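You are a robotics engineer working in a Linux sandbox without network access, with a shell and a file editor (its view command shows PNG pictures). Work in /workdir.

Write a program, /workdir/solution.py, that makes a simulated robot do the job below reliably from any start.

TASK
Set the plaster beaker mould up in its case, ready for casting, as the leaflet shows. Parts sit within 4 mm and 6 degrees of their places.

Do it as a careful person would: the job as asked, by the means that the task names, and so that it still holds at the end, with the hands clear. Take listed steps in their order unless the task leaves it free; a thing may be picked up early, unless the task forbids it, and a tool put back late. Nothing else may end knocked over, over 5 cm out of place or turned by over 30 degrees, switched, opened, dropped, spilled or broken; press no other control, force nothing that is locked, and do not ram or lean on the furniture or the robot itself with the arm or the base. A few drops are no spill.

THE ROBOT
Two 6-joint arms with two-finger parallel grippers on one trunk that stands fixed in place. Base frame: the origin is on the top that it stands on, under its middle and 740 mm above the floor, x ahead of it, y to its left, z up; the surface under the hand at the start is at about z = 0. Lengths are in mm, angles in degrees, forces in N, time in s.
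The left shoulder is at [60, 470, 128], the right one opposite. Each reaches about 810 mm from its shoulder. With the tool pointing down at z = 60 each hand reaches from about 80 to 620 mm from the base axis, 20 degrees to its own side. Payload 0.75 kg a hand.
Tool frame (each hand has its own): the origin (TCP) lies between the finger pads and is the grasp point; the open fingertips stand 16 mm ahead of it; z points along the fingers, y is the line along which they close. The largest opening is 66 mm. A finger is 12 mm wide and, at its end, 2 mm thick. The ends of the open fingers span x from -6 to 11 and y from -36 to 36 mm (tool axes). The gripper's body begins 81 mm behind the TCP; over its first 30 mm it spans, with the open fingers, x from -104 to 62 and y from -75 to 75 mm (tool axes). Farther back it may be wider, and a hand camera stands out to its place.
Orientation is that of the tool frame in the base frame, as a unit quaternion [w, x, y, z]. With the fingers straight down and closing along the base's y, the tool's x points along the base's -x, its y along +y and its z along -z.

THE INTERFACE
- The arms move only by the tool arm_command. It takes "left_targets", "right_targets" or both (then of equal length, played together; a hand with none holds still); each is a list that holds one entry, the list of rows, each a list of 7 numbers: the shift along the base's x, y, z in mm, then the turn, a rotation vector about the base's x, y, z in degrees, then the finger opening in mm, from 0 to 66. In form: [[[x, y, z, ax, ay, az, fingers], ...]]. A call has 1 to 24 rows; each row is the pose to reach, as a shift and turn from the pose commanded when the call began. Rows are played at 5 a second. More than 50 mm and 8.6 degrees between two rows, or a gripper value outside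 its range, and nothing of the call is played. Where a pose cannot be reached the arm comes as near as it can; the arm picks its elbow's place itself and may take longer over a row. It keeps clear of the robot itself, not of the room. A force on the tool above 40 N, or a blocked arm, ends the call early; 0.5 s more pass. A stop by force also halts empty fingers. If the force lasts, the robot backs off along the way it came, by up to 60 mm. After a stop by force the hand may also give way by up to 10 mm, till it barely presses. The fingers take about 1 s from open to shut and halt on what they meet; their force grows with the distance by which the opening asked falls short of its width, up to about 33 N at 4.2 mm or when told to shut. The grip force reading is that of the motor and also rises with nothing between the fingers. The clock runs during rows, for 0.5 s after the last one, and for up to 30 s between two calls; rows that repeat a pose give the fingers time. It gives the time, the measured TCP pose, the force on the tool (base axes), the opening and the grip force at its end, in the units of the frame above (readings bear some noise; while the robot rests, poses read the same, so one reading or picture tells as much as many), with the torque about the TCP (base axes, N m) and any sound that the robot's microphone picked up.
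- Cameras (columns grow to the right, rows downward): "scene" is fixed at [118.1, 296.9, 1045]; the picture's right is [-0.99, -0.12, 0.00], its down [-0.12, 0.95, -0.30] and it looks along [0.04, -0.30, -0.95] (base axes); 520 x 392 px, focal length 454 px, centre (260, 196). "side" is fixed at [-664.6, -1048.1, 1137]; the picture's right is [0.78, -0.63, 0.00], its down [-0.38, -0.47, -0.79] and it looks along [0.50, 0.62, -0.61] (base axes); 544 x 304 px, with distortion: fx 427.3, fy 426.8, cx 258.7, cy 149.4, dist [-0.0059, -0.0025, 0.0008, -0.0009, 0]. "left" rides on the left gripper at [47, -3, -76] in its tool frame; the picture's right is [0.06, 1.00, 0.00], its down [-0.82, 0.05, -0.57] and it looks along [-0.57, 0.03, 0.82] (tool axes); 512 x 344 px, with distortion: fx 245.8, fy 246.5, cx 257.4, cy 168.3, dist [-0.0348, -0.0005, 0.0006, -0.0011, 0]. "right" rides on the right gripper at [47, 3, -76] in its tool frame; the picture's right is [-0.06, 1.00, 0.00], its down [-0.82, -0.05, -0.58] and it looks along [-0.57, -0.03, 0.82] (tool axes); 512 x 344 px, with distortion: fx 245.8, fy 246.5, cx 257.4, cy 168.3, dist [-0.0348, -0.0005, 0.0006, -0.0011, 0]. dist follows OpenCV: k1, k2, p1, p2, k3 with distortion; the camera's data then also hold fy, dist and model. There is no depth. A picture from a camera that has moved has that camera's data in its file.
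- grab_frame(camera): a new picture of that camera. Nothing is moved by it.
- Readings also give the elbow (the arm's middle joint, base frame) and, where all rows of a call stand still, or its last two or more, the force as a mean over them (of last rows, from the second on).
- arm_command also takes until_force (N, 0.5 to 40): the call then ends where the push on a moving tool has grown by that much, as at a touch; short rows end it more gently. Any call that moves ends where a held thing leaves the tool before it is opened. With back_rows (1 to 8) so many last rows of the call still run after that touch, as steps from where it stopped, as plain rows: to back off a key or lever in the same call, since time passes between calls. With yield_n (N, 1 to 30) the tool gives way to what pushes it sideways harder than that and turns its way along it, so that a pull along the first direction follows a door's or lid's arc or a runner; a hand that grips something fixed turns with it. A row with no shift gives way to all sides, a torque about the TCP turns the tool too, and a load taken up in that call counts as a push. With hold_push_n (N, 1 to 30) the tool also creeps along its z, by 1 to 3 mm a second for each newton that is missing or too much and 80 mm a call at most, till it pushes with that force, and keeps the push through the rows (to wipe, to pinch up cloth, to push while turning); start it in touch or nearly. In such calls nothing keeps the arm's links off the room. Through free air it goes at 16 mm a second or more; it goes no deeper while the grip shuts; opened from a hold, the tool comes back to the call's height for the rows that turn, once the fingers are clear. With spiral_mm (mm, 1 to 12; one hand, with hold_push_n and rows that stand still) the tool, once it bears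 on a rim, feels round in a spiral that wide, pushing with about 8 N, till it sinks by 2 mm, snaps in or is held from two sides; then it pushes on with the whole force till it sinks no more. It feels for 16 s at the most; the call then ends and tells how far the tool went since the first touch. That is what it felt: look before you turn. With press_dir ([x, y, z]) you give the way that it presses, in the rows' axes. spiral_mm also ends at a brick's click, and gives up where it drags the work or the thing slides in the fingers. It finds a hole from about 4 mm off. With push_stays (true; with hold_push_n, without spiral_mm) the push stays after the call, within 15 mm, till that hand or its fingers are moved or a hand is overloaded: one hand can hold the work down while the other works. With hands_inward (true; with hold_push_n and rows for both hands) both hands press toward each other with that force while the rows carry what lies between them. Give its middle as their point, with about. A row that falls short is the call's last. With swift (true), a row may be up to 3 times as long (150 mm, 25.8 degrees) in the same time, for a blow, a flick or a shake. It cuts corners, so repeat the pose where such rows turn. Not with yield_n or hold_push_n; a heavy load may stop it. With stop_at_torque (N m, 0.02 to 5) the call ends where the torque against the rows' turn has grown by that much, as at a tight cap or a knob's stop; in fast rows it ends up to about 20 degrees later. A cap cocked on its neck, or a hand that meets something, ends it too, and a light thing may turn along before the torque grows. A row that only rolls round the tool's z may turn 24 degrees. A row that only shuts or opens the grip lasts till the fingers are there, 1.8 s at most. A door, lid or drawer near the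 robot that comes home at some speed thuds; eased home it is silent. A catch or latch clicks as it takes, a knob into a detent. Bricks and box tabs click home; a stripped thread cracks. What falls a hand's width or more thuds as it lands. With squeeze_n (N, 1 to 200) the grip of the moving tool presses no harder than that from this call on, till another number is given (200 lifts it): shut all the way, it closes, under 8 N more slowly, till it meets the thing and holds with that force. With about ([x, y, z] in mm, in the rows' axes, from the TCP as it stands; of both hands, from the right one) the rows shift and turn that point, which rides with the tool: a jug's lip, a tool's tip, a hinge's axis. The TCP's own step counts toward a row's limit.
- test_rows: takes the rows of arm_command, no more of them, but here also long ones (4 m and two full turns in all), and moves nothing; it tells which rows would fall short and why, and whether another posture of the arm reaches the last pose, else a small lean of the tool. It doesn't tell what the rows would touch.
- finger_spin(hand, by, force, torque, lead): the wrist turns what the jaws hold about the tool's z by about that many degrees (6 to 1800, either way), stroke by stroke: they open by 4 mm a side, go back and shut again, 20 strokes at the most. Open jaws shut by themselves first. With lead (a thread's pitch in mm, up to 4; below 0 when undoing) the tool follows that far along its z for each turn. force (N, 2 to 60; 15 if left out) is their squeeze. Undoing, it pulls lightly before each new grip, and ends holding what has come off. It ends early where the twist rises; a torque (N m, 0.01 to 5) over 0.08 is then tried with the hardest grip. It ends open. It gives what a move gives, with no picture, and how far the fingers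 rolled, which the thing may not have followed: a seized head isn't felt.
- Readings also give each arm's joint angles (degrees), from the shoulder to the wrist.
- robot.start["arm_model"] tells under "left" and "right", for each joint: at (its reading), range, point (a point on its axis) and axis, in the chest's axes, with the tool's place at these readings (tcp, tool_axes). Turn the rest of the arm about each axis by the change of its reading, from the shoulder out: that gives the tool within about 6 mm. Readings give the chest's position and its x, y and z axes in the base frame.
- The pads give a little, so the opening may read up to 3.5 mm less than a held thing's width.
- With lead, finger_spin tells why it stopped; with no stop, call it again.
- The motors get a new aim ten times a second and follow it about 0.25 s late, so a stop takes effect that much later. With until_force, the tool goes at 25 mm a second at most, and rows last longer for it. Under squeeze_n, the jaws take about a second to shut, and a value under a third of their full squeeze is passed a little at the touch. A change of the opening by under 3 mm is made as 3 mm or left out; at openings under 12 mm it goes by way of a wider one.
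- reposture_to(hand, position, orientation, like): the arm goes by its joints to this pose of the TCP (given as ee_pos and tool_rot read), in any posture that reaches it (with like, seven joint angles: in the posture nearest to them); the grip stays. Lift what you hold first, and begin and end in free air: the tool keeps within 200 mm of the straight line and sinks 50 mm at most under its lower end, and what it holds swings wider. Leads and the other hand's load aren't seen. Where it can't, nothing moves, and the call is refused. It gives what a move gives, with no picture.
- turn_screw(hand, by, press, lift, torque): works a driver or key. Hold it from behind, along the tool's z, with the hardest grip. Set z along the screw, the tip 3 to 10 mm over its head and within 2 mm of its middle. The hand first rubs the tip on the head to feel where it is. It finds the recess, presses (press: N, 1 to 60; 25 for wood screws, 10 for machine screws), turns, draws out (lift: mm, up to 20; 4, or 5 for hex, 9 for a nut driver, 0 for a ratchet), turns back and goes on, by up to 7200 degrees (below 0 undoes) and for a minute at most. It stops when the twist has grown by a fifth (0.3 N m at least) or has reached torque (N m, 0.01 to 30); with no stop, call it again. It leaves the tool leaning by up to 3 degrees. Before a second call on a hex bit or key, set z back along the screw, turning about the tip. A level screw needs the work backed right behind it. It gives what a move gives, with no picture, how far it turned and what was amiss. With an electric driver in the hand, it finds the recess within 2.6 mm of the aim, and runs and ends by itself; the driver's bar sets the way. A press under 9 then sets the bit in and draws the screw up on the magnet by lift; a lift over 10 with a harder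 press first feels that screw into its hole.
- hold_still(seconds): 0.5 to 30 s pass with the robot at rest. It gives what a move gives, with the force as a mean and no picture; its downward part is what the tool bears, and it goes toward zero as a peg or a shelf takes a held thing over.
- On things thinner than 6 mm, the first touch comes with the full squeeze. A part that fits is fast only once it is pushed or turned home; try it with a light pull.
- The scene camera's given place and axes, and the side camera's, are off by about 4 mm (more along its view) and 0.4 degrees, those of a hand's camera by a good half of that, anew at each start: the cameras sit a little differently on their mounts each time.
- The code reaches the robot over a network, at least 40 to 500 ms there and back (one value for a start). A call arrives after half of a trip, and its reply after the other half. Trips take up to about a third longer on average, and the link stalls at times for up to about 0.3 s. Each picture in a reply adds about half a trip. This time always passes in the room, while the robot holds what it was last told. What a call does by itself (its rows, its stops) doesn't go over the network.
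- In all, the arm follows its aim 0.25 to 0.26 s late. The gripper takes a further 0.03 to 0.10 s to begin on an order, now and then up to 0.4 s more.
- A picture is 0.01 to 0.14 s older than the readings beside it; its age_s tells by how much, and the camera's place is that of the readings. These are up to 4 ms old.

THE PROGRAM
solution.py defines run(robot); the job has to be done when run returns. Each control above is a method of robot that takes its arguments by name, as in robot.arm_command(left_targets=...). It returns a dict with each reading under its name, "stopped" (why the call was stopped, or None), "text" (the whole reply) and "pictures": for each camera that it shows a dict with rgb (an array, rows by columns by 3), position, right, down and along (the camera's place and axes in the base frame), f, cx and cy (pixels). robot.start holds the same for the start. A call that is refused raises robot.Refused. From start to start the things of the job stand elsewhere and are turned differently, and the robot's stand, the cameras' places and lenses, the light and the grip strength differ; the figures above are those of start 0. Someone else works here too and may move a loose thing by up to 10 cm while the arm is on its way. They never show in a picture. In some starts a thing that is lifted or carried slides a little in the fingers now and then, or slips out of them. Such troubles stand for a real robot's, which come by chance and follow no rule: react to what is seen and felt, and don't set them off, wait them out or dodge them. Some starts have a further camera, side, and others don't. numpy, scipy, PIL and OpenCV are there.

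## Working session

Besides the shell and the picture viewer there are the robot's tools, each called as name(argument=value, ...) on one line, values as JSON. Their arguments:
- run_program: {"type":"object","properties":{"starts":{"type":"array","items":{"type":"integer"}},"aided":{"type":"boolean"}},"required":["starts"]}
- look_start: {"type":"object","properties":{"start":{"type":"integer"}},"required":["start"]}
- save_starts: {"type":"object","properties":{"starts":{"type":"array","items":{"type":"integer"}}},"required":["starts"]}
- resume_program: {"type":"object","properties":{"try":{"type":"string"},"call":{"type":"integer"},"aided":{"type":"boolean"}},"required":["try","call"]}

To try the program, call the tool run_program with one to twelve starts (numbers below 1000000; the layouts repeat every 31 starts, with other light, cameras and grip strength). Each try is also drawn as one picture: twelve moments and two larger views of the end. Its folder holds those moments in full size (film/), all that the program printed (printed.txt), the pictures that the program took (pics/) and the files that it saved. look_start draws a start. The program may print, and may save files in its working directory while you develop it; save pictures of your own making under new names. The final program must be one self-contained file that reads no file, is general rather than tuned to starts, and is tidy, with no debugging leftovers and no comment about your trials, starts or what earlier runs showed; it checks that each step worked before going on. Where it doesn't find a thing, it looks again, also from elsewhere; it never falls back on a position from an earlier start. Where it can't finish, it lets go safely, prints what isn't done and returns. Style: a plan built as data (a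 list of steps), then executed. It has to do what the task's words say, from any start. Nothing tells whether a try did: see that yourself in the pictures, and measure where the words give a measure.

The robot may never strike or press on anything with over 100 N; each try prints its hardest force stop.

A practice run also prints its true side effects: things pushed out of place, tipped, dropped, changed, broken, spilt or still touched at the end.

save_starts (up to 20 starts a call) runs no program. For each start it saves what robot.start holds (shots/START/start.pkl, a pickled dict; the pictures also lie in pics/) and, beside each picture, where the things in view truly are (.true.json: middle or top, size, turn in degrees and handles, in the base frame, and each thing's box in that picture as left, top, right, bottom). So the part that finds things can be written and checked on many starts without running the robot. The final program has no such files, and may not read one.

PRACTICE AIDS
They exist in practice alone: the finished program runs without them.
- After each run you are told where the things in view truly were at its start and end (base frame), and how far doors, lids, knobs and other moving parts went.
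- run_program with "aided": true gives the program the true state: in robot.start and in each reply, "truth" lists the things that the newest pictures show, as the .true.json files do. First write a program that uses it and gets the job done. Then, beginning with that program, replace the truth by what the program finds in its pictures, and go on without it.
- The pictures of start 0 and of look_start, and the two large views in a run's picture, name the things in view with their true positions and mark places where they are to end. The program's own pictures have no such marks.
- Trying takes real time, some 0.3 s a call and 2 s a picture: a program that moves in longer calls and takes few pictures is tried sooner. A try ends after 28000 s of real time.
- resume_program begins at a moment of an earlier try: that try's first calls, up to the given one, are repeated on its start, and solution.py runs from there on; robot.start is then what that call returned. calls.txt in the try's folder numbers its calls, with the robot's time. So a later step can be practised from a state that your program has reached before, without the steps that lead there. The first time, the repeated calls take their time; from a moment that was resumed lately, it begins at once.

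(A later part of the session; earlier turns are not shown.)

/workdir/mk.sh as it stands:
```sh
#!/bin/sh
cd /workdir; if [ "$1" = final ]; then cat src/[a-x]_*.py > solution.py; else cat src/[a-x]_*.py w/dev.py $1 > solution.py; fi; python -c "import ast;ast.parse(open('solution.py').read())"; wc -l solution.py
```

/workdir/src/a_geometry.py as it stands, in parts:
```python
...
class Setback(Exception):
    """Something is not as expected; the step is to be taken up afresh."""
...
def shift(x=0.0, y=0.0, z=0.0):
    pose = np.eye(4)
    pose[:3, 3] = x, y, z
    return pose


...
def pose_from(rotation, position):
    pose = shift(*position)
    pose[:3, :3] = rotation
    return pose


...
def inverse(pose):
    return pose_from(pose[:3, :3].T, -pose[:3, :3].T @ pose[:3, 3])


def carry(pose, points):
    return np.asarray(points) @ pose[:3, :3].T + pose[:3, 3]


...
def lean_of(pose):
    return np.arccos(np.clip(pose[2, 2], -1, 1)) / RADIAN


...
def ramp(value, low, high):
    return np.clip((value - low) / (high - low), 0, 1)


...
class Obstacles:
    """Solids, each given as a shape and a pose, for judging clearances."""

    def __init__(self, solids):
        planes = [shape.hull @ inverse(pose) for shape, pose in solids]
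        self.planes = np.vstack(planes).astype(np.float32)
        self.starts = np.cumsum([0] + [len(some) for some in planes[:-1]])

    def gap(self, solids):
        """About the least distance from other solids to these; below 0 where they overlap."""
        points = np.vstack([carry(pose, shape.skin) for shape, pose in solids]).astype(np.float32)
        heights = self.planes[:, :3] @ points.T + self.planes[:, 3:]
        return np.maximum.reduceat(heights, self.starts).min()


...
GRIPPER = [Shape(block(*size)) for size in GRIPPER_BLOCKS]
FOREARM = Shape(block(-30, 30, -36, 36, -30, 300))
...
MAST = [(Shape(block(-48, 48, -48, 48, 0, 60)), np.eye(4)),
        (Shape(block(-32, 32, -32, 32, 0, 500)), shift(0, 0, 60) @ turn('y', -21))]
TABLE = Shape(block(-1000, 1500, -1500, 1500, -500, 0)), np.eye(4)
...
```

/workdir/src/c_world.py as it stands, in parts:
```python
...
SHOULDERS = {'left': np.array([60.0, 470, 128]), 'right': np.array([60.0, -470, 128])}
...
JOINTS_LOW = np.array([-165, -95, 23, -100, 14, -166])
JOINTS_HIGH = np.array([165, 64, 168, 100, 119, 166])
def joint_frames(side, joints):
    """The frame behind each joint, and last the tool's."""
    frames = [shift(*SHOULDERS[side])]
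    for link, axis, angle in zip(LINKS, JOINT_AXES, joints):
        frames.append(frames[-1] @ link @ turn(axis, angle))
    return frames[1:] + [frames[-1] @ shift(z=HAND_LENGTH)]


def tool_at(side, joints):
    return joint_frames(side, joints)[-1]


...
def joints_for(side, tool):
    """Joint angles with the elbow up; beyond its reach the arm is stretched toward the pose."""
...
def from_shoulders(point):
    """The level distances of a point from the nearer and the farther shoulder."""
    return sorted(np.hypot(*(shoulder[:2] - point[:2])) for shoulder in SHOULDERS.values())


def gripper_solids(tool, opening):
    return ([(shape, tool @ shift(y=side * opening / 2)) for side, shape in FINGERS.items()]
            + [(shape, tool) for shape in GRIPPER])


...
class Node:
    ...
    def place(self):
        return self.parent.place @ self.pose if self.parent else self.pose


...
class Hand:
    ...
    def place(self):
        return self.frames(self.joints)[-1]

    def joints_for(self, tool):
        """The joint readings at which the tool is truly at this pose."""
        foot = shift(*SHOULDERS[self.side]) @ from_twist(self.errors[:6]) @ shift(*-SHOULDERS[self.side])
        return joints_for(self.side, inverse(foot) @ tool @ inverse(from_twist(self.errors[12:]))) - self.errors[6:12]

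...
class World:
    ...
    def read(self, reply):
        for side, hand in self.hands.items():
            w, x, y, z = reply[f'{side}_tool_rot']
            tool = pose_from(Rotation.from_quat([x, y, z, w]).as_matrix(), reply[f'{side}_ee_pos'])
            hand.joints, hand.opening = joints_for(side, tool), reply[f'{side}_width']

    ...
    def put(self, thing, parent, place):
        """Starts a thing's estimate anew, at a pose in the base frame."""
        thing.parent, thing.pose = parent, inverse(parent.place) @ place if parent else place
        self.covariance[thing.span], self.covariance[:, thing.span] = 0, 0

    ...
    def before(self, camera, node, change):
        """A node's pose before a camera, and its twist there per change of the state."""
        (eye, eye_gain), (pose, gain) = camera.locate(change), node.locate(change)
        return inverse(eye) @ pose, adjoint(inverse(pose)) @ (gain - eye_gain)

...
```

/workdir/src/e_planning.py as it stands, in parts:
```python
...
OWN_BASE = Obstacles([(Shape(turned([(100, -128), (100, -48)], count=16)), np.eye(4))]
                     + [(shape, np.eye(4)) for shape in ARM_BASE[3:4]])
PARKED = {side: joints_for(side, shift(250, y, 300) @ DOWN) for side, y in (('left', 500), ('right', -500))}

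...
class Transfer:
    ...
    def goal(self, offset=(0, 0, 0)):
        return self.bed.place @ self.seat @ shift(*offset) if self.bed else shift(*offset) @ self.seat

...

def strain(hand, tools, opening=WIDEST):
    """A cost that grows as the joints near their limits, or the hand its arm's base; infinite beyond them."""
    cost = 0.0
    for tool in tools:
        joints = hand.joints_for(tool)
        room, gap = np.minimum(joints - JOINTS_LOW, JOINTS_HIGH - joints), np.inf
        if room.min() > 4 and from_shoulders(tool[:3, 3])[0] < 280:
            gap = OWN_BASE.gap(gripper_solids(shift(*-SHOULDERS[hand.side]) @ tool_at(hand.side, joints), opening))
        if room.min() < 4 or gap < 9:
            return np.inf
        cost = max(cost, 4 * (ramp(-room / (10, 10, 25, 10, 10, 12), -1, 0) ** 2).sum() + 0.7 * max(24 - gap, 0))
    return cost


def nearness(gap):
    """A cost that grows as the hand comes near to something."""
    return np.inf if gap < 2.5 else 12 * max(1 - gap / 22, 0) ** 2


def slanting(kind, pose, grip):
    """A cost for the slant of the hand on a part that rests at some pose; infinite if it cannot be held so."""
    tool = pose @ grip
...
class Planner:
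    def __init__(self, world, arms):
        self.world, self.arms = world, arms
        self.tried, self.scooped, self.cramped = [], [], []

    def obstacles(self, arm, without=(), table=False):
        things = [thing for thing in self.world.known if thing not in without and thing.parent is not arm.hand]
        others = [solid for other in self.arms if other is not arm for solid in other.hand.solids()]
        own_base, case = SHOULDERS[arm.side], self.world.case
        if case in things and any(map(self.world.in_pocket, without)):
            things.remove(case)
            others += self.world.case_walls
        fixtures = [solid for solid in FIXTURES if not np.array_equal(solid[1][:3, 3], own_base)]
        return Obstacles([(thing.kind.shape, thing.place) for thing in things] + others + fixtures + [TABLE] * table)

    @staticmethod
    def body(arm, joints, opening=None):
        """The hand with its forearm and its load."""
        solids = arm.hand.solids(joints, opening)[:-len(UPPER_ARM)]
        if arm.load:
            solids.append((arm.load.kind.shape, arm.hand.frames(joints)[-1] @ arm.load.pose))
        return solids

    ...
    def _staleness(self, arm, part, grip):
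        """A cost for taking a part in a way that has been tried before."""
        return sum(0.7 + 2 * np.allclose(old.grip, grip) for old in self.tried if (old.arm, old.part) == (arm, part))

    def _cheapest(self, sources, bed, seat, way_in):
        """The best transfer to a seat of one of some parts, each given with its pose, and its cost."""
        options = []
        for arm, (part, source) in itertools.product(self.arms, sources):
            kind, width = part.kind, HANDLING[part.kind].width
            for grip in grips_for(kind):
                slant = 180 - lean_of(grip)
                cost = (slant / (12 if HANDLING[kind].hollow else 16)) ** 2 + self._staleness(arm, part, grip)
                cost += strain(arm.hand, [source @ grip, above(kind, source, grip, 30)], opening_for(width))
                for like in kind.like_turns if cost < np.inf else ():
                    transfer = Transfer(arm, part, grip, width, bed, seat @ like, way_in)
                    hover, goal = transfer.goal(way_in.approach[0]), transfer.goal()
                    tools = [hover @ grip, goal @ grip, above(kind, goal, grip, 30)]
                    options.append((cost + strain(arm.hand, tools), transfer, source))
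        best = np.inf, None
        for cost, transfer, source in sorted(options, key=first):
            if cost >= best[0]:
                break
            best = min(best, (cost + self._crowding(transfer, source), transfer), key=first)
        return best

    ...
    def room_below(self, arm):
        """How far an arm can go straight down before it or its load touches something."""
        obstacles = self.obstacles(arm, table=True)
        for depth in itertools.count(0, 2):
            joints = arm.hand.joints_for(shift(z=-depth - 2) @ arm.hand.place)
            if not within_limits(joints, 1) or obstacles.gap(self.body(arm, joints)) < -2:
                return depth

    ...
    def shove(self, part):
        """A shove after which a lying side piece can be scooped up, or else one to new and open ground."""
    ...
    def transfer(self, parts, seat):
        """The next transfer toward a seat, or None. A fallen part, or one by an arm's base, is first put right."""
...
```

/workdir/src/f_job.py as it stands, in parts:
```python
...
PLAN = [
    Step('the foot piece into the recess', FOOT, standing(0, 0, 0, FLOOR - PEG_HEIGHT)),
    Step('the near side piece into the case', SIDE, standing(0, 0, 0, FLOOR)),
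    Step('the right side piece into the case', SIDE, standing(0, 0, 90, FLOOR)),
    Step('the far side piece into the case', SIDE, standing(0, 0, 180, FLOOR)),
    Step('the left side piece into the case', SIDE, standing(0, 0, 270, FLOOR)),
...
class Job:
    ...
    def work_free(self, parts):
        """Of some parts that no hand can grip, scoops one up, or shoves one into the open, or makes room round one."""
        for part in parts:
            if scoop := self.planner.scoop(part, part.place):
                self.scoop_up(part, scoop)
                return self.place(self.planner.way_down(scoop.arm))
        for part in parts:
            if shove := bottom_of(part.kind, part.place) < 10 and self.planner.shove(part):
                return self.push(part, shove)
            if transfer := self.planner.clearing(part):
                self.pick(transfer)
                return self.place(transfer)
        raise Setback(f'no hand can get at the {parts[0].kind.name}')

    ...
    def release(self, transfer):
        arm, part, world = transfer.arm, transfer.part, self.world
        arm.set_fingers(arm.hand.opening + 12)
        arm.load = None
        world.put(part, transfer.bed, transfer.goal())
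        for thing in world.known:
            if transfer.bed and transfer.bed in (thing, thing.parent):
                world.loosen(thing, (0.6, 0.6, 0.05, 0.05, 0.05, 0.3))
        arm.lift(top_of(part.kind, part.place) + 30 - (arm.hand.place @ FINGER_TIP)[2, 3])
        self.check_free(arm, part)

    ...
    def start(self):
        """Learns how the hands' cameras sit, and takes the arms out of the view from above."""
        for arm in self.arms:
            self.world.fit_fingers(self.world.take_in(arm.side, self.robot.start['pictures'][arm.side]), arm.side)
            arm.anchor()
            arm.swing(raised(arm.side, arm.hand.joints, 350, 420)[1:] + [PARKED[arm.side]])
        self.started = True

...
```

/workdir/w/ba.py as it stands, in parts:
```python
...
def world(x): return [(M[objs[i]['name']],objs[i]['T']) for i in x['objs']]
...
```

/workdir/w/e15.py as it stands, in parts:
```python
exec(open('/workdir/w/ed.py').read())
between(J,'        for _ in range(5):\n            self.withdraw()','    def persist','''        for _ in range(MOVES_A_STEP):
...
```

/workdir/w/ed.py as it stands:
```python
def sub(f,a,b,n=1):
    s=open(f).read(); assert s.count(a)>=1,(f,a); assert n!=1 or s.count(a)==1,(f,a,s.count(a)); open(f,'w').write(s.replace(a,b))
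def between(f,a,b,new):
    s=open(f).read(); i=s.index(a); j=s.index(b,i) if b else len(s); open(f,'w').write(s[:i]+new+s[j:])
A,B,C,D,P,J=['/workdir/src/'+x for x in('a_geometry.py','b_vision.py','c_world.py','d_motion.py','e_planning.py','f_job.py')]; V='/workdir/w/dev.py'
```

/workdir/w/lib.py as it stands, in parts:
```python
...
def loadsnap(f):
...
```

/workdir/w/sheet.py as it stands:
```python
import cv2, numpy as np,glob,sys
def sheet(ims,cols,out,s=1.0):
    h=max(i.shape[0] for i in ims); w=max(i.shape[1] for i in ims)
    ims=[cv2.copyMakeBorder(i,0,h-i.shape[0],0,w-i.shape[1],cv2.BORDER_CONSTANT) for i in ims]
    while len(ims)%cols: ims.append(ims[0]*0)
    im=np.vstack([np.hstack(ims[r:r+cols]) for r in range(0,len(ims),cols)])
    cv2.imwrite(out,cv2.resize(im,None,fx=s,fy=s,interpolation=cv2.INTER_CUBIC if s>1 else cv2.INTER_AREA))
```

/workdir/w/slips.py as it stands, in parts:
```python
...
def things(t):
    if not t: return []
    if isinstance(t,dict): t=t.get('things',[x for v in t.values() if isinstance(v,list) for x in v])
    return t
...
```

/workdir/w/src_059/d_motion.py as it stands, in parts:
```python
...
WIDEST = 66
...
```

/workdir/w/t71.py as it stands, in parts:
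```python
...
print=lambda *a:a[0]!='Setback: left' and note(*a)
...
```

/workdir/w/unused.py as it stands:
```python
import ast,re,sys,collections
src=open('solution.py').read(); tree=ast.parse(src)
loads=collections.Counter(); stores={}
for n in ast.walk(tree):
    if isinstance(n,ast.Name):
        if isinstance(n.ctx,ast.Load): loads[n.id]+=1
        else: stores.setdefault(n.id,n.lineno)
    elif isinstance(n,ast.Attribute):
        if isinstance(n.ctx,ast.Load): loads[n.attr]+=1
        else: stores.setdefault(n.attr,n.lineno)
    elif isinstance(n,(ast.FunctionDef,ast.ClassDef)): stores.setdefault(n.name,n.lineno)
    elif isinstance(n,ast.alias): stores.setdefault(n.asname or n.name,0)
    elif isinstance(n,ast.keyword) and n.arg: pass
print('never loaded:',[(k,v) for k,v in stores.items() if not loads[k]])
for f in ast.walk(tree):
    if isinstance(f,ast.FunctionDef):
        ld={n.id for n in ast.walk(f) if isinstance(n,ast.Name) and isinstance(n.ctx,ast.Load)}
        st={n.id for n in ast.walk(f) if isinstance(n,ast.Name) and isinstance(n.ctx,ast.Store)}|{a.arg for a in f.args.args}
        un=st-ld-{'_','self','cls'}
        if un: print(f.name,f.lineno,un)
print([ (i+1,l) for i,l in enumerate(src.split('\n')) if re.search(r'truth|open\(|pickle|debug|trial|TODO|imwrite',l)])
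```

```bash
cd /workdir; for r in runs/061_start*; do echo $r; grep -a "NOTE\|SETBACK\|STALL\|CRASH" $r/log.txt | cut -c1-165; done
```

```text
runs/061_start120
 68  188 NOTE staged 49 [ 110.0    0.0   13.0] [([98.0, 8.0, 13.0], 0)]
105  276 NOTE staged 49 [ 110.0    0.0   25.2] [([97.0, 8.0, 25.0], 90)]
140  361 NOTE staged 26 [ 225.7   46.2   25.2] [([214.0, 56.0, 25.0], 90)]
151  395 NOTE closely 19s foot 4 [ 224   47] True [] TRUE [([214.0, 56.0, 25.0], 90, -136.0)]
154  427 NOTE shove 5s [ 225.9   47.3   25.2] 43 None
154  427 SETBACK no hand can get at the foot piece
155  427 NOTE shove 5s [ 226.2   47.7   25.2] 43 None
155  427 SETBACK no hand can get at the foot piece
156  427 NOTE shove 5s [ 226.2   47.7   25.2] 43 None
156  427 SETBACK no hand can get at the foot piece
157  427 NOTE shove 5s [ 226.2   47.8   25.2] 43 None
157  427 SETBACK no hand can get at the foot piece
158  427 NOTE shove 5s [ 226.2   47.8   25.2] 43 None
158  427 SETBACK no hand can get at the foot piece
159  427 NOTE shove 5s [ 226.2   47.8   25.2] 43 None
159  427 SETBACK no hand can get at the foot piece
160  427 NOTE shove 5s [ 226.2   47.8   25.2] 43 None
160  427 SETBACK no hand can get at the foot piece
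161  427 NOTE shove 5s [ 226.2   47.8   25.2] 43 None
161  427 SETBACK no hand can get at the foot piece
162  427 NOTE shove 5s [ 226.2   47.8   25.2] 43 None
162  427 SETBACK no hand can get at the foot piece
163  427 NOTE shove 5s [ 226.2   47.8   25.2] 43 None
163  427 SETBACK no hand can get at the foot piece
runs/061_start122
 68  176 NOTE staged 49 [ 110.0    0.0   13.0] [([114.0, 4.0, 13.0], 0)]
103  256 NOTE staged 49 [ 110.0    0.0   25.2] [([110.0, 1.0, 25.0], 90)]
139  335 NOTE staged 26 [330.1 -76.8  25.2] [([332.0, -71.0, 25.0], 90)]
149  362 NOTE closely 18s foot 4 [329 -76] True [] TRUE [([332.0, -71.0, 25.0], 90, 138.0)]
151  389 NOTE shove 2s [328.5 -75.2  25.2] 138 None
151  389 NOTE turning 0s right 47.5 0 [ 262.0 -139.5   12.0] slants 0 0 [ 170.0 -186.2    0.0]
184  456 NOTE shove 3s [327.7 -75.8  25.2] 139 None
184  456 SETBACK no hand can get at the foot piece
185  456 NOTE shove 3s [327.8 -75.8  25.2] 139 None
185  456 SETBACK no hand can get at the foot piece
186  456 NOTE shove 4s [327.8 -75.8  25.2] 139 None
186  456 SETBACK no hand can get at the foot piece
187  456 NOTE shove 4s [327.8 -75.8  25.2] 139 None
187  456 SETBACK no hand can get at the foot piece
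188  456 NOTE shove 4s [327.8 -75.8  25.2] 139 None
188  456 SETBACK no hand can get at the foot piece
189  456 NOTE shove 3s [327.8 -75.7  25.2] 139 None
189  456 SETBACK no hand can get at the foot piece
190  456 NOTE shove 3s [327.8 -75.7  25.2] 139 None
190  456 SETBACK no hand can get at the foot piece
191  456 NOTE shove 4s [327.8 -75.7  25.2] 139 None
191  456 SETBACK no hand can get at the foot piece
192  456 NOTE shove 4s [327.8 -75.7  25.2] 139 None
192  456 SETBACK no hand can get at the foot piece
193  456 NOTE shove 4s [327.8 -75.7  25.2] 139 None
193  456 SETBACK no hand can get at the foot piece
runs/061_start129
 64  167 NOTE staged 49 [ 110.0    0.0   13.0] [([109.0, 4.0, 13.0], 0)]
 98  246 NOTE staged 49 [ 110.0   30.0   25.2] [([109.0, 35.0, 25.0], 90)]
 99  246 NOTE cannot stage
110  283 NOTE closely 9s foot 4 [ 110   32] True [] TRUE [([109.0, 35.0, 25.0], 90, -45.0)]
113  305 NOTE turning 2s left 49 90 [ 109.8   30.4   25.2] slants 45 45 [ 110.0   90.0    0.0]
387  963 NOTE staged 47.5 [ 110.0    0.0   47.5] [([248.0, -150.0, 12.0], 0), ([110.0, 3.0, 48.0], 90)]
388  963 NOTE cannot stage
398  996 NOTE closely 30s coll 4 [113  -7] True [] TRUE [([110.0, 3.0, 48.0], 90, 50.0)]
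435 1107 NOTE turning 1s left 24 90 [111.3  -0.3  47.5] slants 0 0 [84.7 -8.3 47.5]
467 1184 NOTE turning 0s right 47.5 90 [109.7  -0.2  47.5] slants 45 45 [ 126.8 -106.8    0.0]
492 1235 SETBACK the collar half is the other way up
499 1258 NOTE turning 1s right 47.5 180 [110.5 -89.2  12.0] slants 45 45 [128.0 -96.2  47.5]
532 1342 NOTE turning 0s right 47.5 90 [ 140.1 -120.0   47.5] slants 45 45 [ 123.2 -103.2    0.0]
```

```bash
cd /workdir; python - <<'E'
exec(open('/workdir/w/ed.py').read())
sub(A,'''    """Solids, each given as a shape and a pose, for judging clearances."""

    def __init__(self, solids):
        planes = [shape.hull @ inverse(pose) for shape, pose in solids]
''','''    """Solids, each given as a shape and a pose, for judging clearances; they may be taken as somewhat shrunk."""

    def __init__(self, solids, shrunk=0):
        planes = [shape.hull @ inverse(pose) + (0, 0, 0, shrunk) for shape, pose in solids]
''')
sub(P,"""        self.tried, self.scooped, self.cramped = [], [], []
""","""        self.tried, self.scooped, self.cramped = [], [], []
        self.waived = 0      # so much of every clearance is given up while a part cannot be got at
""")
sub(P,"""        return Obstacles([(thing.kind.shape, thing.place) for thing in things] + others + fixtures + [TABLE] * table)
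""","""        solids = [(thing.kind.shape, thing.place) for thing in things]
        return Obstacles(solids + others + fixtures + [TABLE] * table, self.waived)
""")
sub(J,"""        raise Setback(f'no hand can get at""","""        self.planner.waived = min(self.planner.waived + 2, 6)
        raise Setback(f'no hand can get at""")
sub(J,"""        arm.load = None
        world.put(part, transfer.bed, transfer.goal())
""","""        arm.load, self.planner.waived = None, 0
        world.put(part, transfer.bed, transfer.goal())
""")
E
grep -n "def hull" -A6 src/a_geometry.py; grep -n "self.hull" src/a_geometry.py
cat > w/t74.py <<'E'
exec(open('/workdir/w/lib.py').read())
for r in ('120','122'):
    f=sorted(glob.glob('runs/061_start%s/snap*.pkl'%r))[-3]; J=loadsnap(f); P=J.planner; p=J.world.things[4]
    for w in (0,2,4,6):
        P.waived=w; t=P.transfer([p],PLAN[0].seat); s=None if t else P.shove(p)
        print(f,w,t and (t.arm.side,t.width,round(180-lean_of(p.place@t.grip))),s and carry(s.move,p.middle))
E
python w/t74.py; (for s in 102 53; do python w/t71.py $s 1 | cut -c1-250; done > w/o1.txt &); python w/t71.py 136 1 | cut -c1-250; sleep 60; cat w/o1.txt
```

```text
130:    def hull(self):
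131-        """The planes of its convex hull."""
132-        planes = ConvexHull(self.corners).equations
133-        return planes[np.unique(np.round(planes[:, :3] * 5), axis=0, return_index=True)[1]]
134-
135-    @cached_property
136-    def skin(self):
runs/061_start120/snap160.pkl 0 None None
runs/061_start120/snap160.pkl 2 ('left', 26, 45) None
runs/061_start120/snap160.pkl 4 ('left', 26, 45) None
runs/061_start120/snap160.pkl 6 ('left', 26, 45) None
runs/061_start122/snap190.pkl 0 None None
runs/061_start122/snap190.pkl 2 None None
runs/061_start122/snap190.pkl 4 ('right', 26, 45) None
runs/061_start122/snap190.pkl 6 ('right', 26, 45) None
136 040_start72/s FAIL 17s DROP foot piece [452.9 -39.6  25.2] 90 -141 | DROP filling cup [ 471.  -106.5   25. ] 180 -58 | DROP filling cup [ 353.9 -205.2   25. ] 0 150 | Setback: no hand can get at the foot piece x7
Counter({'drops': 3, 'fail': 1})
102 040_start72/s OK 26s DROP foot piece [454.9 -48.5  25.2] 90 124 | Setback: no hand can get at the foot piece | DROP side piece [214.   96.5  45.4] 0 -154 | DROP side piece [ 334.4 -213.9   45.4] 0 -32
Counter({'drops': 4, 'ok': 1})
53 052_start108/ FAIL 25s DROP foot piece [273.5  77.7  13. ] 180 127 | DROP side piece [352.6 117.   14.1] 93 -95 | DROP side piece [261.  267.   45.4] 0 -119 | Setback: no hand can get at the foot piece x7
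Counter({'drops': 3, 'fail': 1})
```

```bash
cd /workdir; python - <<'E'
exec(open('/workdir/w/ed.py').read())
sub(P,"obstacles.gap(self.body(arm, joints)) < -2:","obstacles.gap(self.body(arm, joints)) < self.waived - 2:")
E
cat > w/e27.py <<'E'
_GIVEUP=1; PLAN=PLAN[:1]
_r2=run
def run(robot):
    global _RESUME
    _RESUME='/workdir/runs/061_start120/snap153.pkl' if robot.start['time']<440 else '/workdir/runs/061_start122/snap183.pkl'
    _r2(robot)
E
ls runs/061_start12[02]/snap1[58]3.pkl; grep -n "^ *153\b" runs/061_start120/calls.txt | cut -c1-80;  grep -n "^ *183\b" runs/061_start122/calls.txt | cut -c1-80; ./mk.sh w/e27.py
```

```text
runs/061_start122/snap183.pkl
153:153 425.5 s arm_command
183:183 455.9 s arm_command
2423 solution.py
```

resume_program(try="061_start120", call=153, aided=true)

```text
start 120: the program ran to its end; ended at 426 s after 0 calls; force stops 0; side effects: none; picture: runs/062_start120/film.png
truly, at the start (base frame, mm): foot piece middle [331.0, 159.0, 13.0], turned -99.0 degrees; side piece middle [304.0, 229.0, 46.0], turned 179.0 degrees; side piece middle [84.0, 222.0, 46.0], turned -83.0 degrees; side piece middle [230.0, 350.0, 46.0], turned 31.0 degrees; side piece middle [522.0, 397.0, 46.0], turned 13.0 degrees; collar half middle [119.0, -324.0, 12.0], turned -112.0 degrees; collar half middle [110.0, -108.0, 12.0], turned 59.0 degrees; mould band middle [398.0, -209.0, 16.0], turned 58.0 degrees; filling cup middle [497.0, 199.0, 25.0], turned 79.0 degrees; mould case middle [322.0, 4.0, 31.0], turned -97.0 degrees; leaflet middle [661.0, -17.0, 133.0], turned -95.0 degrees
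truly, at the end (base frame, mm): foot piece middle [214.0, 56.0, 25.0], turned -136.0 degrees; side piece middle [304.0, 229.0, 46.0], turned 179.0 degrees; side piece middle [84.0, 222.0, 46.0], turned -83.0 degrees; side piece middle [230.0, 350.0, 46.0], turned 31.0 degrees; side piece middle [522.0, 397.0, 46.0], turned 13.0 degrees; collar half middle [119.0, -324.0, 12.0], turned -112.0 degrees; collar half middle [110.0, -108.0, 12.0], turned 59.0 degrees; mould band middle [398.0, -209.0, 16.0], turned 58.0 degrees; filling cup middle [497.0, 199.0, 25.0], turned 79.0 degrees
CRASH on.py", line 2385, in _load
    S=pickle.load(open(f,'rb')); now=robot.start; robot.start=S['start']; J=_Job(robot); W=J.world; _D.update(job=J,start0=S['start'],last=now)
                  ~~~~^^^^^^^^
FileNotFoundError: [Errno 2] No such file or directory: '/workdir/runs/061_start120/snap153.pkl'
```

resume_program(try="061_start122", call=183, aided=true)

```text
start 122: the program ran to its end; ended at 724 s after 112 calls; force stops 0; side effects: none; picture: runs/063_start122/film.png
truly, at the start (base frame, mm): foot piece middle [230.0, 234.0, 13.0], turned -172.0 degrees; side piece middle [77.0, 237.0, 46.0], turned 122.0 degrees; side piece middle [276.0, 446.0, 46.0], turned -32.0 degrees; side piece middle [332.0, 285.0, 46.0], turned 6.0 degrees; side piece middle [390.0, 422.0, 46.0], turned -116.0 degrees; collar half middle [266.0, -135.0, 12.0], turned 39.0 degrees; collar half middle [233.0, -380.0, 12.0], turned 108.0 degrees; mould band middle [500.0, -260.0, 16.0], turned -132.0 degrees; filling cup middle [475.0, 61.0, 25.0], turned -77.0 degrees; mould case middle [321.0, 41.0, 31.0], turned -92.0 degrees; leaflet middle [644.0, 93.0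, 133.0], turned -96.0 degrees
truly, at the end (base frame, mm): foot piece middle [320.0, 42.0, 33.0], turned 38.0 degrees; side piece middle [77.0, 237.0, 46.0], turned 122.0 degrees; side piece middle [276.0, 446.0, 46.0], turned -32.0 degrees; side piece middle [332.0, 285.0, 46.0], turned 6.0 degrees; side piece middle [390.0, 422.0, 46.0], turned -116.0 degrees; collar half middle [175.0, -205.0, 12.0], turned 0.0 degrees; collar half middle [233.0, -380.0, 12.0], turned 108.0 degrees; mould band middle [500.0, -260.0, 16.0], turned -132.0 degrees; filling cup middle [475.0, 61.0, 25.0], turned -77.0 degrees
```

```bash
cd /workdir; for r in runs/06[23]_start*; do echo $r; grep -a "NOTE\|SETBACK\|STALL\|CRASH" $r/log.txt | cut -c1-165; done
```

```text
runs/062_start120
  0    0 CRASH lution.py", line 2399, in run
runs/063_start122
  4  459 NOTE shove 4s [327.8 -75.8  25.2] 139 None
  4  459 SETBACK no hand can get at the foot piece
  5  459 NOTE shove 4s [327.8 -75.8  25.2] 139 None
  5  459 SETBACK no hand can get at the foot piece
  6  459 NOTE turning 6s right 26 90 [327.8 -75.8  25.2] slants 45 15 [ 320.0 -107.0   25.2]
 41  551 NOTE turning 0s right 49 90 [ 323.2 -119.5   25.2] slants 45 45 [ 320.0 -120.0    0.0]
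```

```bash
cd /workdir; ls runs/061_start120/snap15*; sed -i 's/snap153/snap155/' w/e27.py; ./mk.sh w/e27.py; python w/unused.py; awk 'length>120{print FILENAME": "FNR}' src/*.py
```

```text
runs/061_start120/snap154.pkl
runs/061_start120/snap155.pkl
runs/061_start120/snap156.pkl
runs/061_start120/snap157.pkl
runs/061_start120/snap158.pkl
runs/061_start120/snap159.pkl
2423 solution.py
never loaded: [('_tr', 2402), ('__getattr__', 2302), ('_init', 2378), ('_', 1337)]
_slid 2361 {'r'}
_rel 2366 {'J', 'r'}
_load 2384 {'rest'}
run 2396 {'Job'}
_fc 2409 {'r'}
run 2420 {'_RESUME'}
[(2293, 'import pickle, time, traceback'), (2296, '_D=dict(n=0,truth=None,time=0,calls=0,rec=[],job=None)'), (2298, "_log=open('log.txt','w')"), (2307, "            if n=='grab_frame': _D['truth']=r.get('truth'); _D['rgb']=r['pictures'][kw['camera']]['rgb']"), (2313, 'def _truthlist():'), (2314, "    t=_D['truth']"), (2320, '    """estimate minus truth, relative to the case when seen, in the thing\'s frame"""'), (2321, "    T=_truthlist(); c=[t for t in T if _K[t['name']] is th.kind]"), (2346, "    im=_overlay(W,view,name); cv2.putText(im,'%d %s'%(_D['n'],name),(8,26),0,.9,(0,255,255),2); cv2.imwrite('ov%03d.jpg'%_D['n'],im,[1,88])"), (2357, "_wrap(World,'find_missing',lambda W,r,*a:_L('  find %.1fs missing'%_D['dt'],[t.kind.name for t in W.missing],'leaflet',None if W.leaflet.pose is None else np.r_[W.leaflet.middle[:2],yaw_of(W.leaflet.pose)],[(t['centre'][:2],t['yaw']) for t in _truthlist() if t['name']=='leaflet']))"), (2375, "    pickle.dump(dict(cov=W.covariance,err={k:h.errors for k,h in W.hands.items()},cams={k:c.pose for k,c in W.cameras.items()},mounts=W.mounts,things=[(t.parent is W.case,t.pose) for t in W.things],learnt=[a.learnt for a in J.arms],seated={PLAN.index(k):W.things.index(v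) for k,v in J.seated.items()},start=J.robot.start if 'pictures' in J.robot.start and len(J.robot.start['pictures'])>2 else _D['start0'],cal=J.calibrated),open('snap%03d.pkl'%_D['calls'],'wb'))"), (2385, "    S=pickle.load(open(f,'rb')); now=robot.start; robot.start=S['start']; J=_Job(robot); W=J.world; _D.update(job=J,start0=S['start'],last=now)"), (2401, "    _L('END'); [r.pop('pictures',None) for _,_,r in _D['rec'] if not _KEEP]; print('calls',_D['calls']); pickle.dump((robot.start,_D['rec']),open('rec.pkl','wb'))"), (2403, "    J.snap(arm.side); t=[t for t in _truthlist() if t['name']==part.kind.name]"), (2413, "    _L('NOTE closely %.0fs'%_D['dt'],p.kind.name[:4],len(S),np.round(pt).astype(int),p.pose is not None,o,'TRUE',[(t['centre'],t['tilt'],t['yaw']) for t in _truthlist() if _K[t['name']] is p.kind and np.hypot(*np.subtract(t['centre'][:2],pt))<130])")]
```

resume_program(try="061_start120", call=153, aided=true)

```text
start 120: the program ran to its end; ended at 862 s after 155 calls; force stops 0; side effects: none; picture: runs/064_start120/film.png
truly, at the start (base frame, mm): foot piece middle [331.0, 159.0, 13.0], turned -99.0 degrees; side piece middle [304.0, 229.0, 46.0], turned 179.0 degrees; side piece middle [84.0, 222.0, 46.0], turned -83.0 degrees; side piece middle [230.0, 350.0, 46.0], turned 31.0 degrees; side piece middle [522.0, 397.0, 46.0], turned 13.0 degrees; collar half middle [119.0, -324.0, 12.0], turned -112.0 degrees; collar half middle [110.0, -108.0, 12.0], turned 59.0 degrees; mould band middle [398.0, -209.0, 16.0], turned 58.0 degrees; filling cup middle [497.0, 199.0, 25.0], turned 79.0 degrees; mould case middle [322.0, 4.0, 31.0], turned -97.0 degrees; leaflet middle [661.0, -17.0, 133.0], turned -95.0 degrees
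truly, at the end (base frame, mm): foot piece middle [155.0, 6.0, 25.0], turned -134.0 degrees; side piece middle [304.0, 229.0, 46.0], turned 179.0 degrees; side piece middle [84.0, 222.0, 46.0], turned -83.0 degrees; side piece middle [230.0, 350.0, 46.0], turned 31.0 degrees; side piece middle [522.0, 397.0, 46.0], turned 13.0 degrees; collar half middle [119.0, -324.0, 12.0], turned -112.0 degrees; collar half middle [110.0, -108.0, 12.0], turned 59.0 degrees; mould band middle [398.0, -209.0, 16.0], turned 58.0 degrees; filling cup middle [497.0, 199.0, 25.0], turned 79.0 degrees
NOT done: the foot piece into the recess
```

```bash
cd /workdir; for r in runs/064_start*; do echo $r; grep -a "NOTE\|SETBACK\|STALL\|CRASH" $r/log.txt | cut -c1-165; done
```

```text
runs/064_start120
  4  428 NOTE shove 5s [ 226.2   47.7   25.2] 43 None
  4  428 SETBACK no hand can get at the foot piece
  5  428 NOTE turning 10s left 26 90 [ 226.2   47.7   25.2] slants 45 15 [179.2  -9.2  25.2]
 41  530 NOTE turning 1s left 49 90 [167.1  -1.4  25.2] slants 45 45 [ 110.0   30.0    0.0]
 51  555 SETBACK the left arm fell short
 56  571 NOTE turning 2s left 49 90 [166.5  -1.5  25.2] slants 45 45 [ 110.0   30.0    0.0]
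 64  592 SETBACK the left arm fell short
 68  606 NOTE turning 2s left 49 90 [166.6  -1.4  25.2] slants 45 45 [ 110.0   30.0    0.0]
 76  628 SETBACK the left arm fell short
 80  641 NOTE turning 2s left 49 90 [166.5  -1.3  25.2] slants 45 45 [ 110.0   30.0    0.0]
 89  664 SETBACK the left arm fell short
 94  680 NOTE turning 2s left 49 90 [166.5  -1.6  25.2] slants 45 45 [ 110.0   30.0    0.0]
103  704 SETBACK the left arm fell short
107  718 NOTE turning 2s left 49 90 [166.6  -1.4  25.2] slants 45 45 [ 110.0   30.0    0.0]
115  739 SETBACK the left arm fell short
119  753 NOTE turning 2s left 49 90 [166.5  -1.4  25.2] slants 45 45 [ 110.0   30.0    0.0]
127  775 SETBACK the left arm fell short
131  789 NOTE turning 2s left 49 90 [166.6  -1.4  25.2] slants 45 45 [ 110.0   30.0    0.0]
139  810 SETBACK the left arm fell short
143  824 NOTE turning 2s left 49 90 [166.6  -1.5  25.2] slants 45 45 [ 110.0   30.0    0.0]
151  846 SETBACK the left arm fell short
```

```bash
cd /workdir; grep -a -B5 -m2 "REPLY" runs/064_start120/log.txt | cut -c1-420; python - <<'E'
exec(open('/workdir/w/lib.py').read())
st,rec=pickle.load(open('runs/064_start120/rec.pkl','rb'))
for i,(n,kw,r) in enumerate(rec):
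    if 'out of reach' in r.get('text','') or (i+1<len(rec) and i<52 and 'out of reach' in rec[i+1][2].get('text','')):
        if 'left_joint angles' in r: print(i+1,n,r['left_joint angles'],r['left_ee_pos'],len(kw.get('left_targets',[[]])[0]),np.array(kw.get('left_targets',[[0]])[0][-1]))
E
grep -al "fell short" runs/*/log.txt
```

```text
 45  545   pic17 left 0.1s ca1:58/80/58 fo4:181/67/89 | chg [ 0.2  0.4  0.4  0.2 -0.1  0.0] err [-0.6 -0.5  1.4  0.0] tilt 90
 45  545   pic18 left 0.2s ca1:59/80/59 fo4:181/67/89 | chg [ 0.2  0.4  0.5  0.2 -0.1  0.0] err [-0.6 -0.5  1.4 -0.0] tilt 90
 46  548   slide miss [ 0.1 -1.5 -0.8 -0.2  0.0 -0.0] F [-1.1  3.3 -1.7] w 63.6
 47  548   pic19 left 0.1s ca1:44/100/24 fo4:179/70/81 | chg [ 0.0  0.0 -0.1  0.1 -0.0  0.0] err [-0.6 -0.5  1.4  0.0] tilt 90
 49  552   trim  miss [ 1.0  0.7 -2.0  0.5 -0.1  0.3]
 50  554 REPLY arm_command None []
--
 56  571  transfer 2.2s left foot piece 4 at [166.5  -1.5  25.2] tilt 45 to [ 110.0   30.0]
 60  586   pic21 left 0.1s ca1:54/86/49 fo4:179/70/90 | chg [-0.0 -0.1  0.0 -0.0  0.0 -0.0] err [-0.7 -0.6  1.4  0.0] tilt 90
 61  589   slide miss [ 0.5 -0.5 -1.2  0.0  0.0  0.1] F [ 0.8  3.4 -0.9] w 63.6
 62  589   pic22 left 0.1s ca1:43/100/23 fo4:179/69/88 | chg [-0.0 -0.0 -0.0 -0.0  0.0  0.0] err [-0.7 -0.6  1.4  0.0] tilt 90
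 62  589   trim  miss [ 0.6 -0.4 -1.1 -0.0 -0.2  0.2]
 63  591 REPLY arm_command None []
49 arm_command [93.5, 13.4, 0.0, 116.9, -65.7, 33.0, -75.9] [130.7, 9.7, 69.4] 5 [-0.  -0.1  0.1 -0.1  0.   0.  64. ]
50 arm_command [93.4, 18.1, 0.0, 118.2, -73.2, 31.2, -67.0] [132.4, 11.8, 33.5] 11 [ -0.7   0.2 -37.5   0.5   0.2   0.1  64. ]
63 arm_command [93.5, 16.7, 0.0, 118.1, -71.1, 31.5, -69.2] [130.8, 11.7, 42.6] 11 [ -0.4   0.1 -37.4   0.4   0.2   0.2  64. ]
75 arm_command [93.4, 16.9, 0.0, 117.9, -71.2, 31.5, -68.9] [131.8, 10.6, 42.4] 11 [ -0.1   0.8 -37.6   0.4   0.1   0.   64. ]
88 arm_command [93.4, 17.9, 0.0, 118.3, -73.6, 31.2, -66.5] [131.7, 11.4, 35.2] 11 [ -0.    0.9 -37.8   0.9   0.1   0.2  64. ]
102 arm_command [93.6, 16.9, 0.0, 118.1, -71.9, 31.7, -68.2] [131.2, 11.2, 42.5] 11 [ -0.3   0.6 -37.4   0.6   0.2   0.2  64. ]
114 arm_command [93.6, 17.0, 0.0, 117.9, -71.6, 31.9, -68.7] [131.5, 10.8, 42.7] 11 [ -0.6   0.6 -38.    0.5   0.2   0.1  64. ]
126 arm_command [93.6, 17.1, 0.0, 117.7, -71.7, 31.8, -68.8] [131.0, 9.3, 42.7] 11 [ -0.1   0.5 -36.6   0.3   0.2   0.   64. ]
138 arm_command [93.5, 16.8, 0.0, 118.4, -72.7, 31.3, -67.8] [131.1, 11.2, 42.5] 11 [ -0.8   0.2 -37.3   0.4   0.2   0.1  64. ]
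150 arm_command [93.7, 17.0, 0.0, 118.0, -72.5, 31.6, -67.7] [130.4, 9.8, 42.5] 11 [ -0.5   0.7 -36.7   0.5   0.2   0.   64. ]
runs/015_start3/log.txt
runs/018_start21/log.txt
runs/019_start22/log.txt
runs/020_start22/log.txt
runs/023_start3/log.txt
runs/025_start40/log.txt
runs/039_start108/log.txt
runs/064_start120/log.txt
```

```bash
cd /workdir; python - <<'E'
exec(open('/workdir/w/lib.py').read())
import re
for run in ('064_start120','039_start108','025_start40','023_start3','020_start22'):
    st,rec=pickle.load(open('runs/%s/rec.pkl'%run,'rb')); k=0
    for i,(n,kw,r) in enumerate(rec):
        if 'out of reach' in r.get('text','') and k<2:
            k+=1; s='left' if 'left_targets' in kw else 'right'; print(run,i+1,r[s+'_joint angles'],r[s+'_ee_pos'],[l[:330] for l in r['text'].split('\n') if 'reach' in l])
            if run.startswith('064') and k==1:
                q=np.delete(r['left_joint angles'],2); T=tool_at('left',q); print(T)
                for j,b in enumerate(gripper_solids(T,64)+[(FOREARM,joint_frames('left',q)[2])]): print(j,[round(float(Obstacles([m]).gap([b]))) for m in MAST+[TABLE]])
E
```

```text
064_start120 50 [93.4, 18.1, 0.0, 118.2, -73.2, 31.2, -67.0] [132.4, 11.8, 33.5] ["left hand out of reach, approached as far as the arm can: row 9 (row 9: the arm would meet the robot's body; short by 3.0 mm and 0.0 degrees)"]
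[[  0.6   0.7   0.5 132. ]
 [  0.5  -0.7   0.5 929. ]
 [  0.7  -0.1  -0.7  33.4]
 [  0.    0.    0.    1. ]]
0 [857, 873, 20]
1 [785, 801, 15]
2 [757, 773, 66]
3 [830, 846, 102]
4 [737, 753, 25]
5 [720, 736, 81]
6 [527, 543, 157]
064_start120 63 [93.5, 16.7, 0.0, 118.1, -71.1, 31.5, -69.2] [130.8, 11.7, 42.6] ["left hand out of reach, approached as far as the arm can: row 6 (row 6: the arm would meet the robot's body; short by 6.0 mm and 0.0 degrees)"]
025_start40 11 [103.8, -19.5, 0.0, 149.5, -7.1, 57.3, -38.6] [41.4, -308.6, 40.8] ["right hand out of reach, approached as far as the arm can: row 4 (row 4: the arm would meet the robot's body; short by 6.0 mm and 0.0 degrees)"]
025_start40 20 [96.8, -26.9, 0.0, 150.9, -0.6, 57.8, -50.0] [42.8, -310.9, 55.0] ["right hand out of reach, approached as far as the arm can: row 4 (row 4: the arm would meet the robot's body; short by 6.0 mm and 0.0 degrees)"]
023_start3 319 [74.0, -29.6, 0.0, 150.8, 4.6, 64.9, 41.3] [84.4, -332.1, 64.9] ["right hand out of reach, approached as far as the arm can: row 3 (row 3: the arm would meet the robot's body; short by 8.0 mm and 0.0 degrees)"]
023_start3 328 [82.5, -33.9, 0.0, 153.0, -2.1, 61.4, 53.3] [84.6, -329.9, 64.7] ["right hand out of reach, approached as far as the arm can: row 3 (row 3: the arm would meet the robot's body; short by 7.0 mm and 0.0 degrees)"]
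020_start22 11 [28.2, -18.4, 0.0, 154.2, -19.7, 31.0, -130.2] [270.8, 395.9, 26.4] ["left hand out of reach, approached as far as the arm can: row 5 (row 5: the arm would meet the robot's body; short by 3.0 mm and 0.0 degrees)"]
```

```bash
cd /workdir; python - <<'E'
exec(open('/workdir/w/lib.py').read())
import re
st,rec=pickle.load(open('runs/064_start120/rec.pkl','rb'))
def tool(r,s):
    w,x,y,z=r[s+'_tool_rot']; return pose_from(Rotation.from_quat([x,y,z,w]).as_matrix(),r[s+'_ee_pos'])
for i in (48,49,62):
    r=rec[i][2]; T=tool(r,'left'); q=joints_for('left',T)
    B=gripper_solids(T,64)+[(FOREARM,joint_frames('left',q)[2])]
    print(i+1,[[round(float(Obstacles([m]).gap([b]))) for b in B] for m in MAST]); print(carry(T,GRIPPER[2].corners).round().tolist())
# smallest read gaps to the mast that were accepted
out=[]
for f in sorted(glob.glob('runs/0[4-6]*/rec.pkl')):
    try: st,rec=pickle.load(open(f,'rb'))
    except Exception: continue
    for i,(n,kw,r) in enumerate(rec):
        if n=='arm_command':
            s='left' if 'left_targets' in kw else 'right'; T=tool(r,s)
            if np.hypot(*T[:2,3])<200:
                B=gripper_solids(T,r[s+'_width']); g=min((round(float(Obstacles([m]).gap([b]))),k,j) for j,b in enumerate(B) for k,m in enumerate(MAST))
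                out.append((*g,f[5:17],i+1,'out of reach' in r['text']))
seen=set()
for o in sorted(out)[:120]:
    if (o[1:4],o[5]) not in seen: seen.add((o[1:4],o[5])); print(o)
E
```

```text
49 [[59, 22, 45, 78, 30, 56, 129], [83, 22, 6, 85, 30, 27, 64]]
[[63.0, 117.0, 151.0], [30.0, 83.0, 155.0], [-16.0, 120.0, 98.0], [17.0, 154.0, 94.0], [85.0, 91.0, 116.0], [52.0, 57.0, 120.0], [7.0, 94.0, 63.0], [40.0, 129.0, 59.0]]
50 [[61, 0, 14, 51, 17, 25, 97], [72, 12, -5, 74, 27, 24, 60]]
[[64.0, 117.0, 117.0], [31.0, 83.0, 120.0], [-15.0, 120.0, 64.0], [18.0, 155.0, 61.0], [87.0, 92.0, 81.0], [54.0, 58.0, 85.0], [8.0, 95.0, 29.0], [41.0, 130.0, 25.0]]
63 [[59, 4, 22, 54, 21, 33, 105], [74, 13, -3, 76, 29, 26, 61]]
[[63.0, 118.0, 125.0], [30.0, 83.0, 129.0], [-16.0, 121.0, 73.0], [16.0, 155.0, 69.0], [85.0, 93.0, 90.0], [52.0, 58.0, 94.0], [6.0, 95.0, 37.0], [39.0, 130.0, 34.0]]
(-6, 1, 2, '064_start120', 88, True)
(-3, 0, 4, '040_start74/', 224, False)
(3, 0, 1, '040_start73/', 335, False)
(5, 0, 0, '057_start125', 310, False)
(5, 0, 0, '059_start125', 16, False)
(5, 1, 2, '064_start120', 99, False)
(5, 1, 4, '047_start89/', 417, False)
(6, 0, 0, '057_start121', 372, False)
(6, 0, 1, '060_start129', 598, False)
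(7, 0, 1, '047_start88/', 494, False)
(7, 1, 4, '061_start120', 54, False)
(8, 0, 3, '047_start89/', 767, False)
(8, 1, 2, '060_start129', 599, False)
(8, 1, 4, '045_start82/', 460, False)
(10, 1, 2, '045_start80/', 339, False)
(11, 1, 2, '047_start89/', 485, False)
(11, 1, 2, '052_start97/', 282, False)
(11, 1, 3, '060_start120', 280, False)
(12, 0, 0, '040_start74/', 189, False)
(12, 0, 0, '061_start129', 71, False)
(12, 0, 1, '045_start83/', 253, False)
(12, 0, 2, '047_start89/', 891, False)
(12, 1, 2, '060_start120', 340, False)
(13, 0, 0, '040_start73/', 332, False)
(13, 0, 0, '060_start120', 407, False)
(13, 0, 1, '047_start87/', 438, False)
(13, 0, 1, '057_start125', 297, False)
(13, 0, 1, '059_start125', 10, False)
(13, 0, 1, '060_start120', 476, False)
(14, 0, 0, '047_start88/', 520, False)
(14, 0, 1, '042_start75/', 74, False)
```

```bash
cd /workdir; python - <<'E'
exec(open('/workdir/w/ed.py').read())
between(P,"def strain(hand","def nearness",'''def strain(hand, tools, opening=WIDEST):
    """A cost that grows as the joints near their limits, or the hand its arm's base; infinite beyond them.

    The robot keeps clear of itself by its readings, so it is the read poses that count here.
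    """
    cost = 0.0
    for tool in tools:
        joints = hand.joints_for(tool)
        room, gap = np.minimum(joints - JOINTS_LOW, JOINTS_HIGH - joints), np.inf
        if room.min() < 4:
            return np.inf
        read = tool_at(hand.side, joints)
        if from_shoulders(tool[:3, 3])[0] < 280:
            gap = OWN_BASE.gap(gripper_solids(shift(*-SHOULDERS[hand.side]) @ read, opening))
        if gap < 9 or np.hypot(*tool[:2, 3]) < 200 and OWN_MAST.gap(gripper_solids(read, opening)[2:]) < 2:
            return np.inf
        cost = max(cost, 4 * (ramp(-room / (10, 10, 25, 10, 10, 12), -1, 0) ** 2).sum() + 0.7 * max(24 - gap, 0))
    return cost


''')
sub(P,"PARKED = {","OWN_MAST = Obstacles(MAST)\nPARKED = {")
between(P,'''        """A cost for taking a part in a way that has been tried before."""''',"    def _cheapest",'''        """A cost for taking a part in a way that has been tried before; infinite if that was three times of late."""
        alike = [np.allclose(old.grip, grip) for old in self.tried if (old.arm, old.part) == (arm, part)]
        return np.inf if sum(alike[-6:]) >= 3 else 0.7 * len(alike) + 2 * sum(alike)

''')
E
./mk.sh w/e27.py;  ALARM=400 nohup python w/t71.py 200 35 > w/o1.txt 2>&1 &
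```

```text
2431 solution.py
```

resume_program(try="061_start120", call=153, aided=true)

```text
start 120: the program ran to its end; ended at 717 s after 120 calls; force stops 0; side effects: none; picture: runs/065_start120/film.png
truly, at the start (base frame, mm): foot piece middle [331.0, 159.0, 13.0], turned -99.0 degrees; side piece middle [304.0, 229.0, 46.0], turned 179.0 degrees; side piece middle [84.0, 222.0, 46.0], turned -83.0 degrees; side piece middle [230.0, 350.0, 46.0], turned 31.0 degrees; side piece middle [522.0, 397.0, 46.0], turned 13.0 degrees; collar half middle [119.0, -324.0, 12.0], turned -112.0 degrees; collar half middle [110.0, -108.0, 12.0], turned 59.0 degrees; mould band middle [398.0, -209.0, 16.0], turned 58.0 degrees; filling cup middle [497.0, 199.0, 25.0], turned 79.0 degrees; mould case middle [322.0, 4.0, 31.0], turned -97.0 degrees; leaflet middle [661.0, -17.0, 133.0], turned -95.0 degrees
truly, at the end (base frame, mm): foot piece middle [322.0, 5.0, 33.0], turned 6.0 degrees; side piece middle [304.0, 229.0, 46.0], turned 179.0 degrees; side piece middle [84.0, 222.0, 46.0], turned -83.0 degrees; side piece middle [230.0, 350.0, 46.0], turned 31.0 degrees; side piece middle [522.0, 397.0, 46.0], turned 13.0 degrees; collar half middle [119.0, -324.0, 12.0], turned -112.0 degrees; collar half middle [110.0, -108.0, 12.0], turned 59.0 degrees; mould band middle [398.0, -209.0, 16.0], turned 58.0 degrees; filling cup middle [497.0, 199.0, 25.0], turned 79.0 degrees
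```

```bash
cd /workdir; for r in runs/065_start*; do echo $r; grep -a "NOTE\|SETBACK\|STALL\|CRASH" $r/log.txt | cut -c1-165; done; sleep 500; cat w/o1.txt
```

```text
runs/065_start120
  4  428 NOTE shove 5s [ 226.2   47.7   25.2] 43 None
  4  428 SETBACK no hand can get at the foot piece
  5  428 NOTE turning 9s left 26 90 [ 226.2   47.7   25.2] slants 45 15 [ 179.2   20.8   25.2]
 45  537 NOTE turning 1s left 49 90 [ 167.4   26.8   25.2] slants 45 45 [ 110.0   30.0    0.0]
209 040_start77/s OK 40s DROP foot piece [211.    1.2  25.2] 90 50 | Setback: no hand can get at the foot piece | DROP side piece [342.7 367.3  16.8] 90 17 | DROP side piece [ 301.5 -165.7   45.4] 0 -34
214 045_start82/s OK 30s DROP foot piece [165.9 110.4  25.2] 90 169 | DROP foot piece [ 299.2 -145.    25.2] 90 -152 | Setback: no hand can get at the foot piece | DROP foot piece [ 264.4 -160.5   25.2] 90 -137 | DROP foot piece [ 207.  -147.8   13. ] 0 -68
224 052_start119/ FAIL 15s scoop left x2 | shove False [424.5 148.6  16.8] | scoop left | Setback: the left arm cannot reach that far | scoop left | Setback: the left arm cannot reach that far
Counter({'drops': 111, 'ok': 34, 'fail': 1})
```

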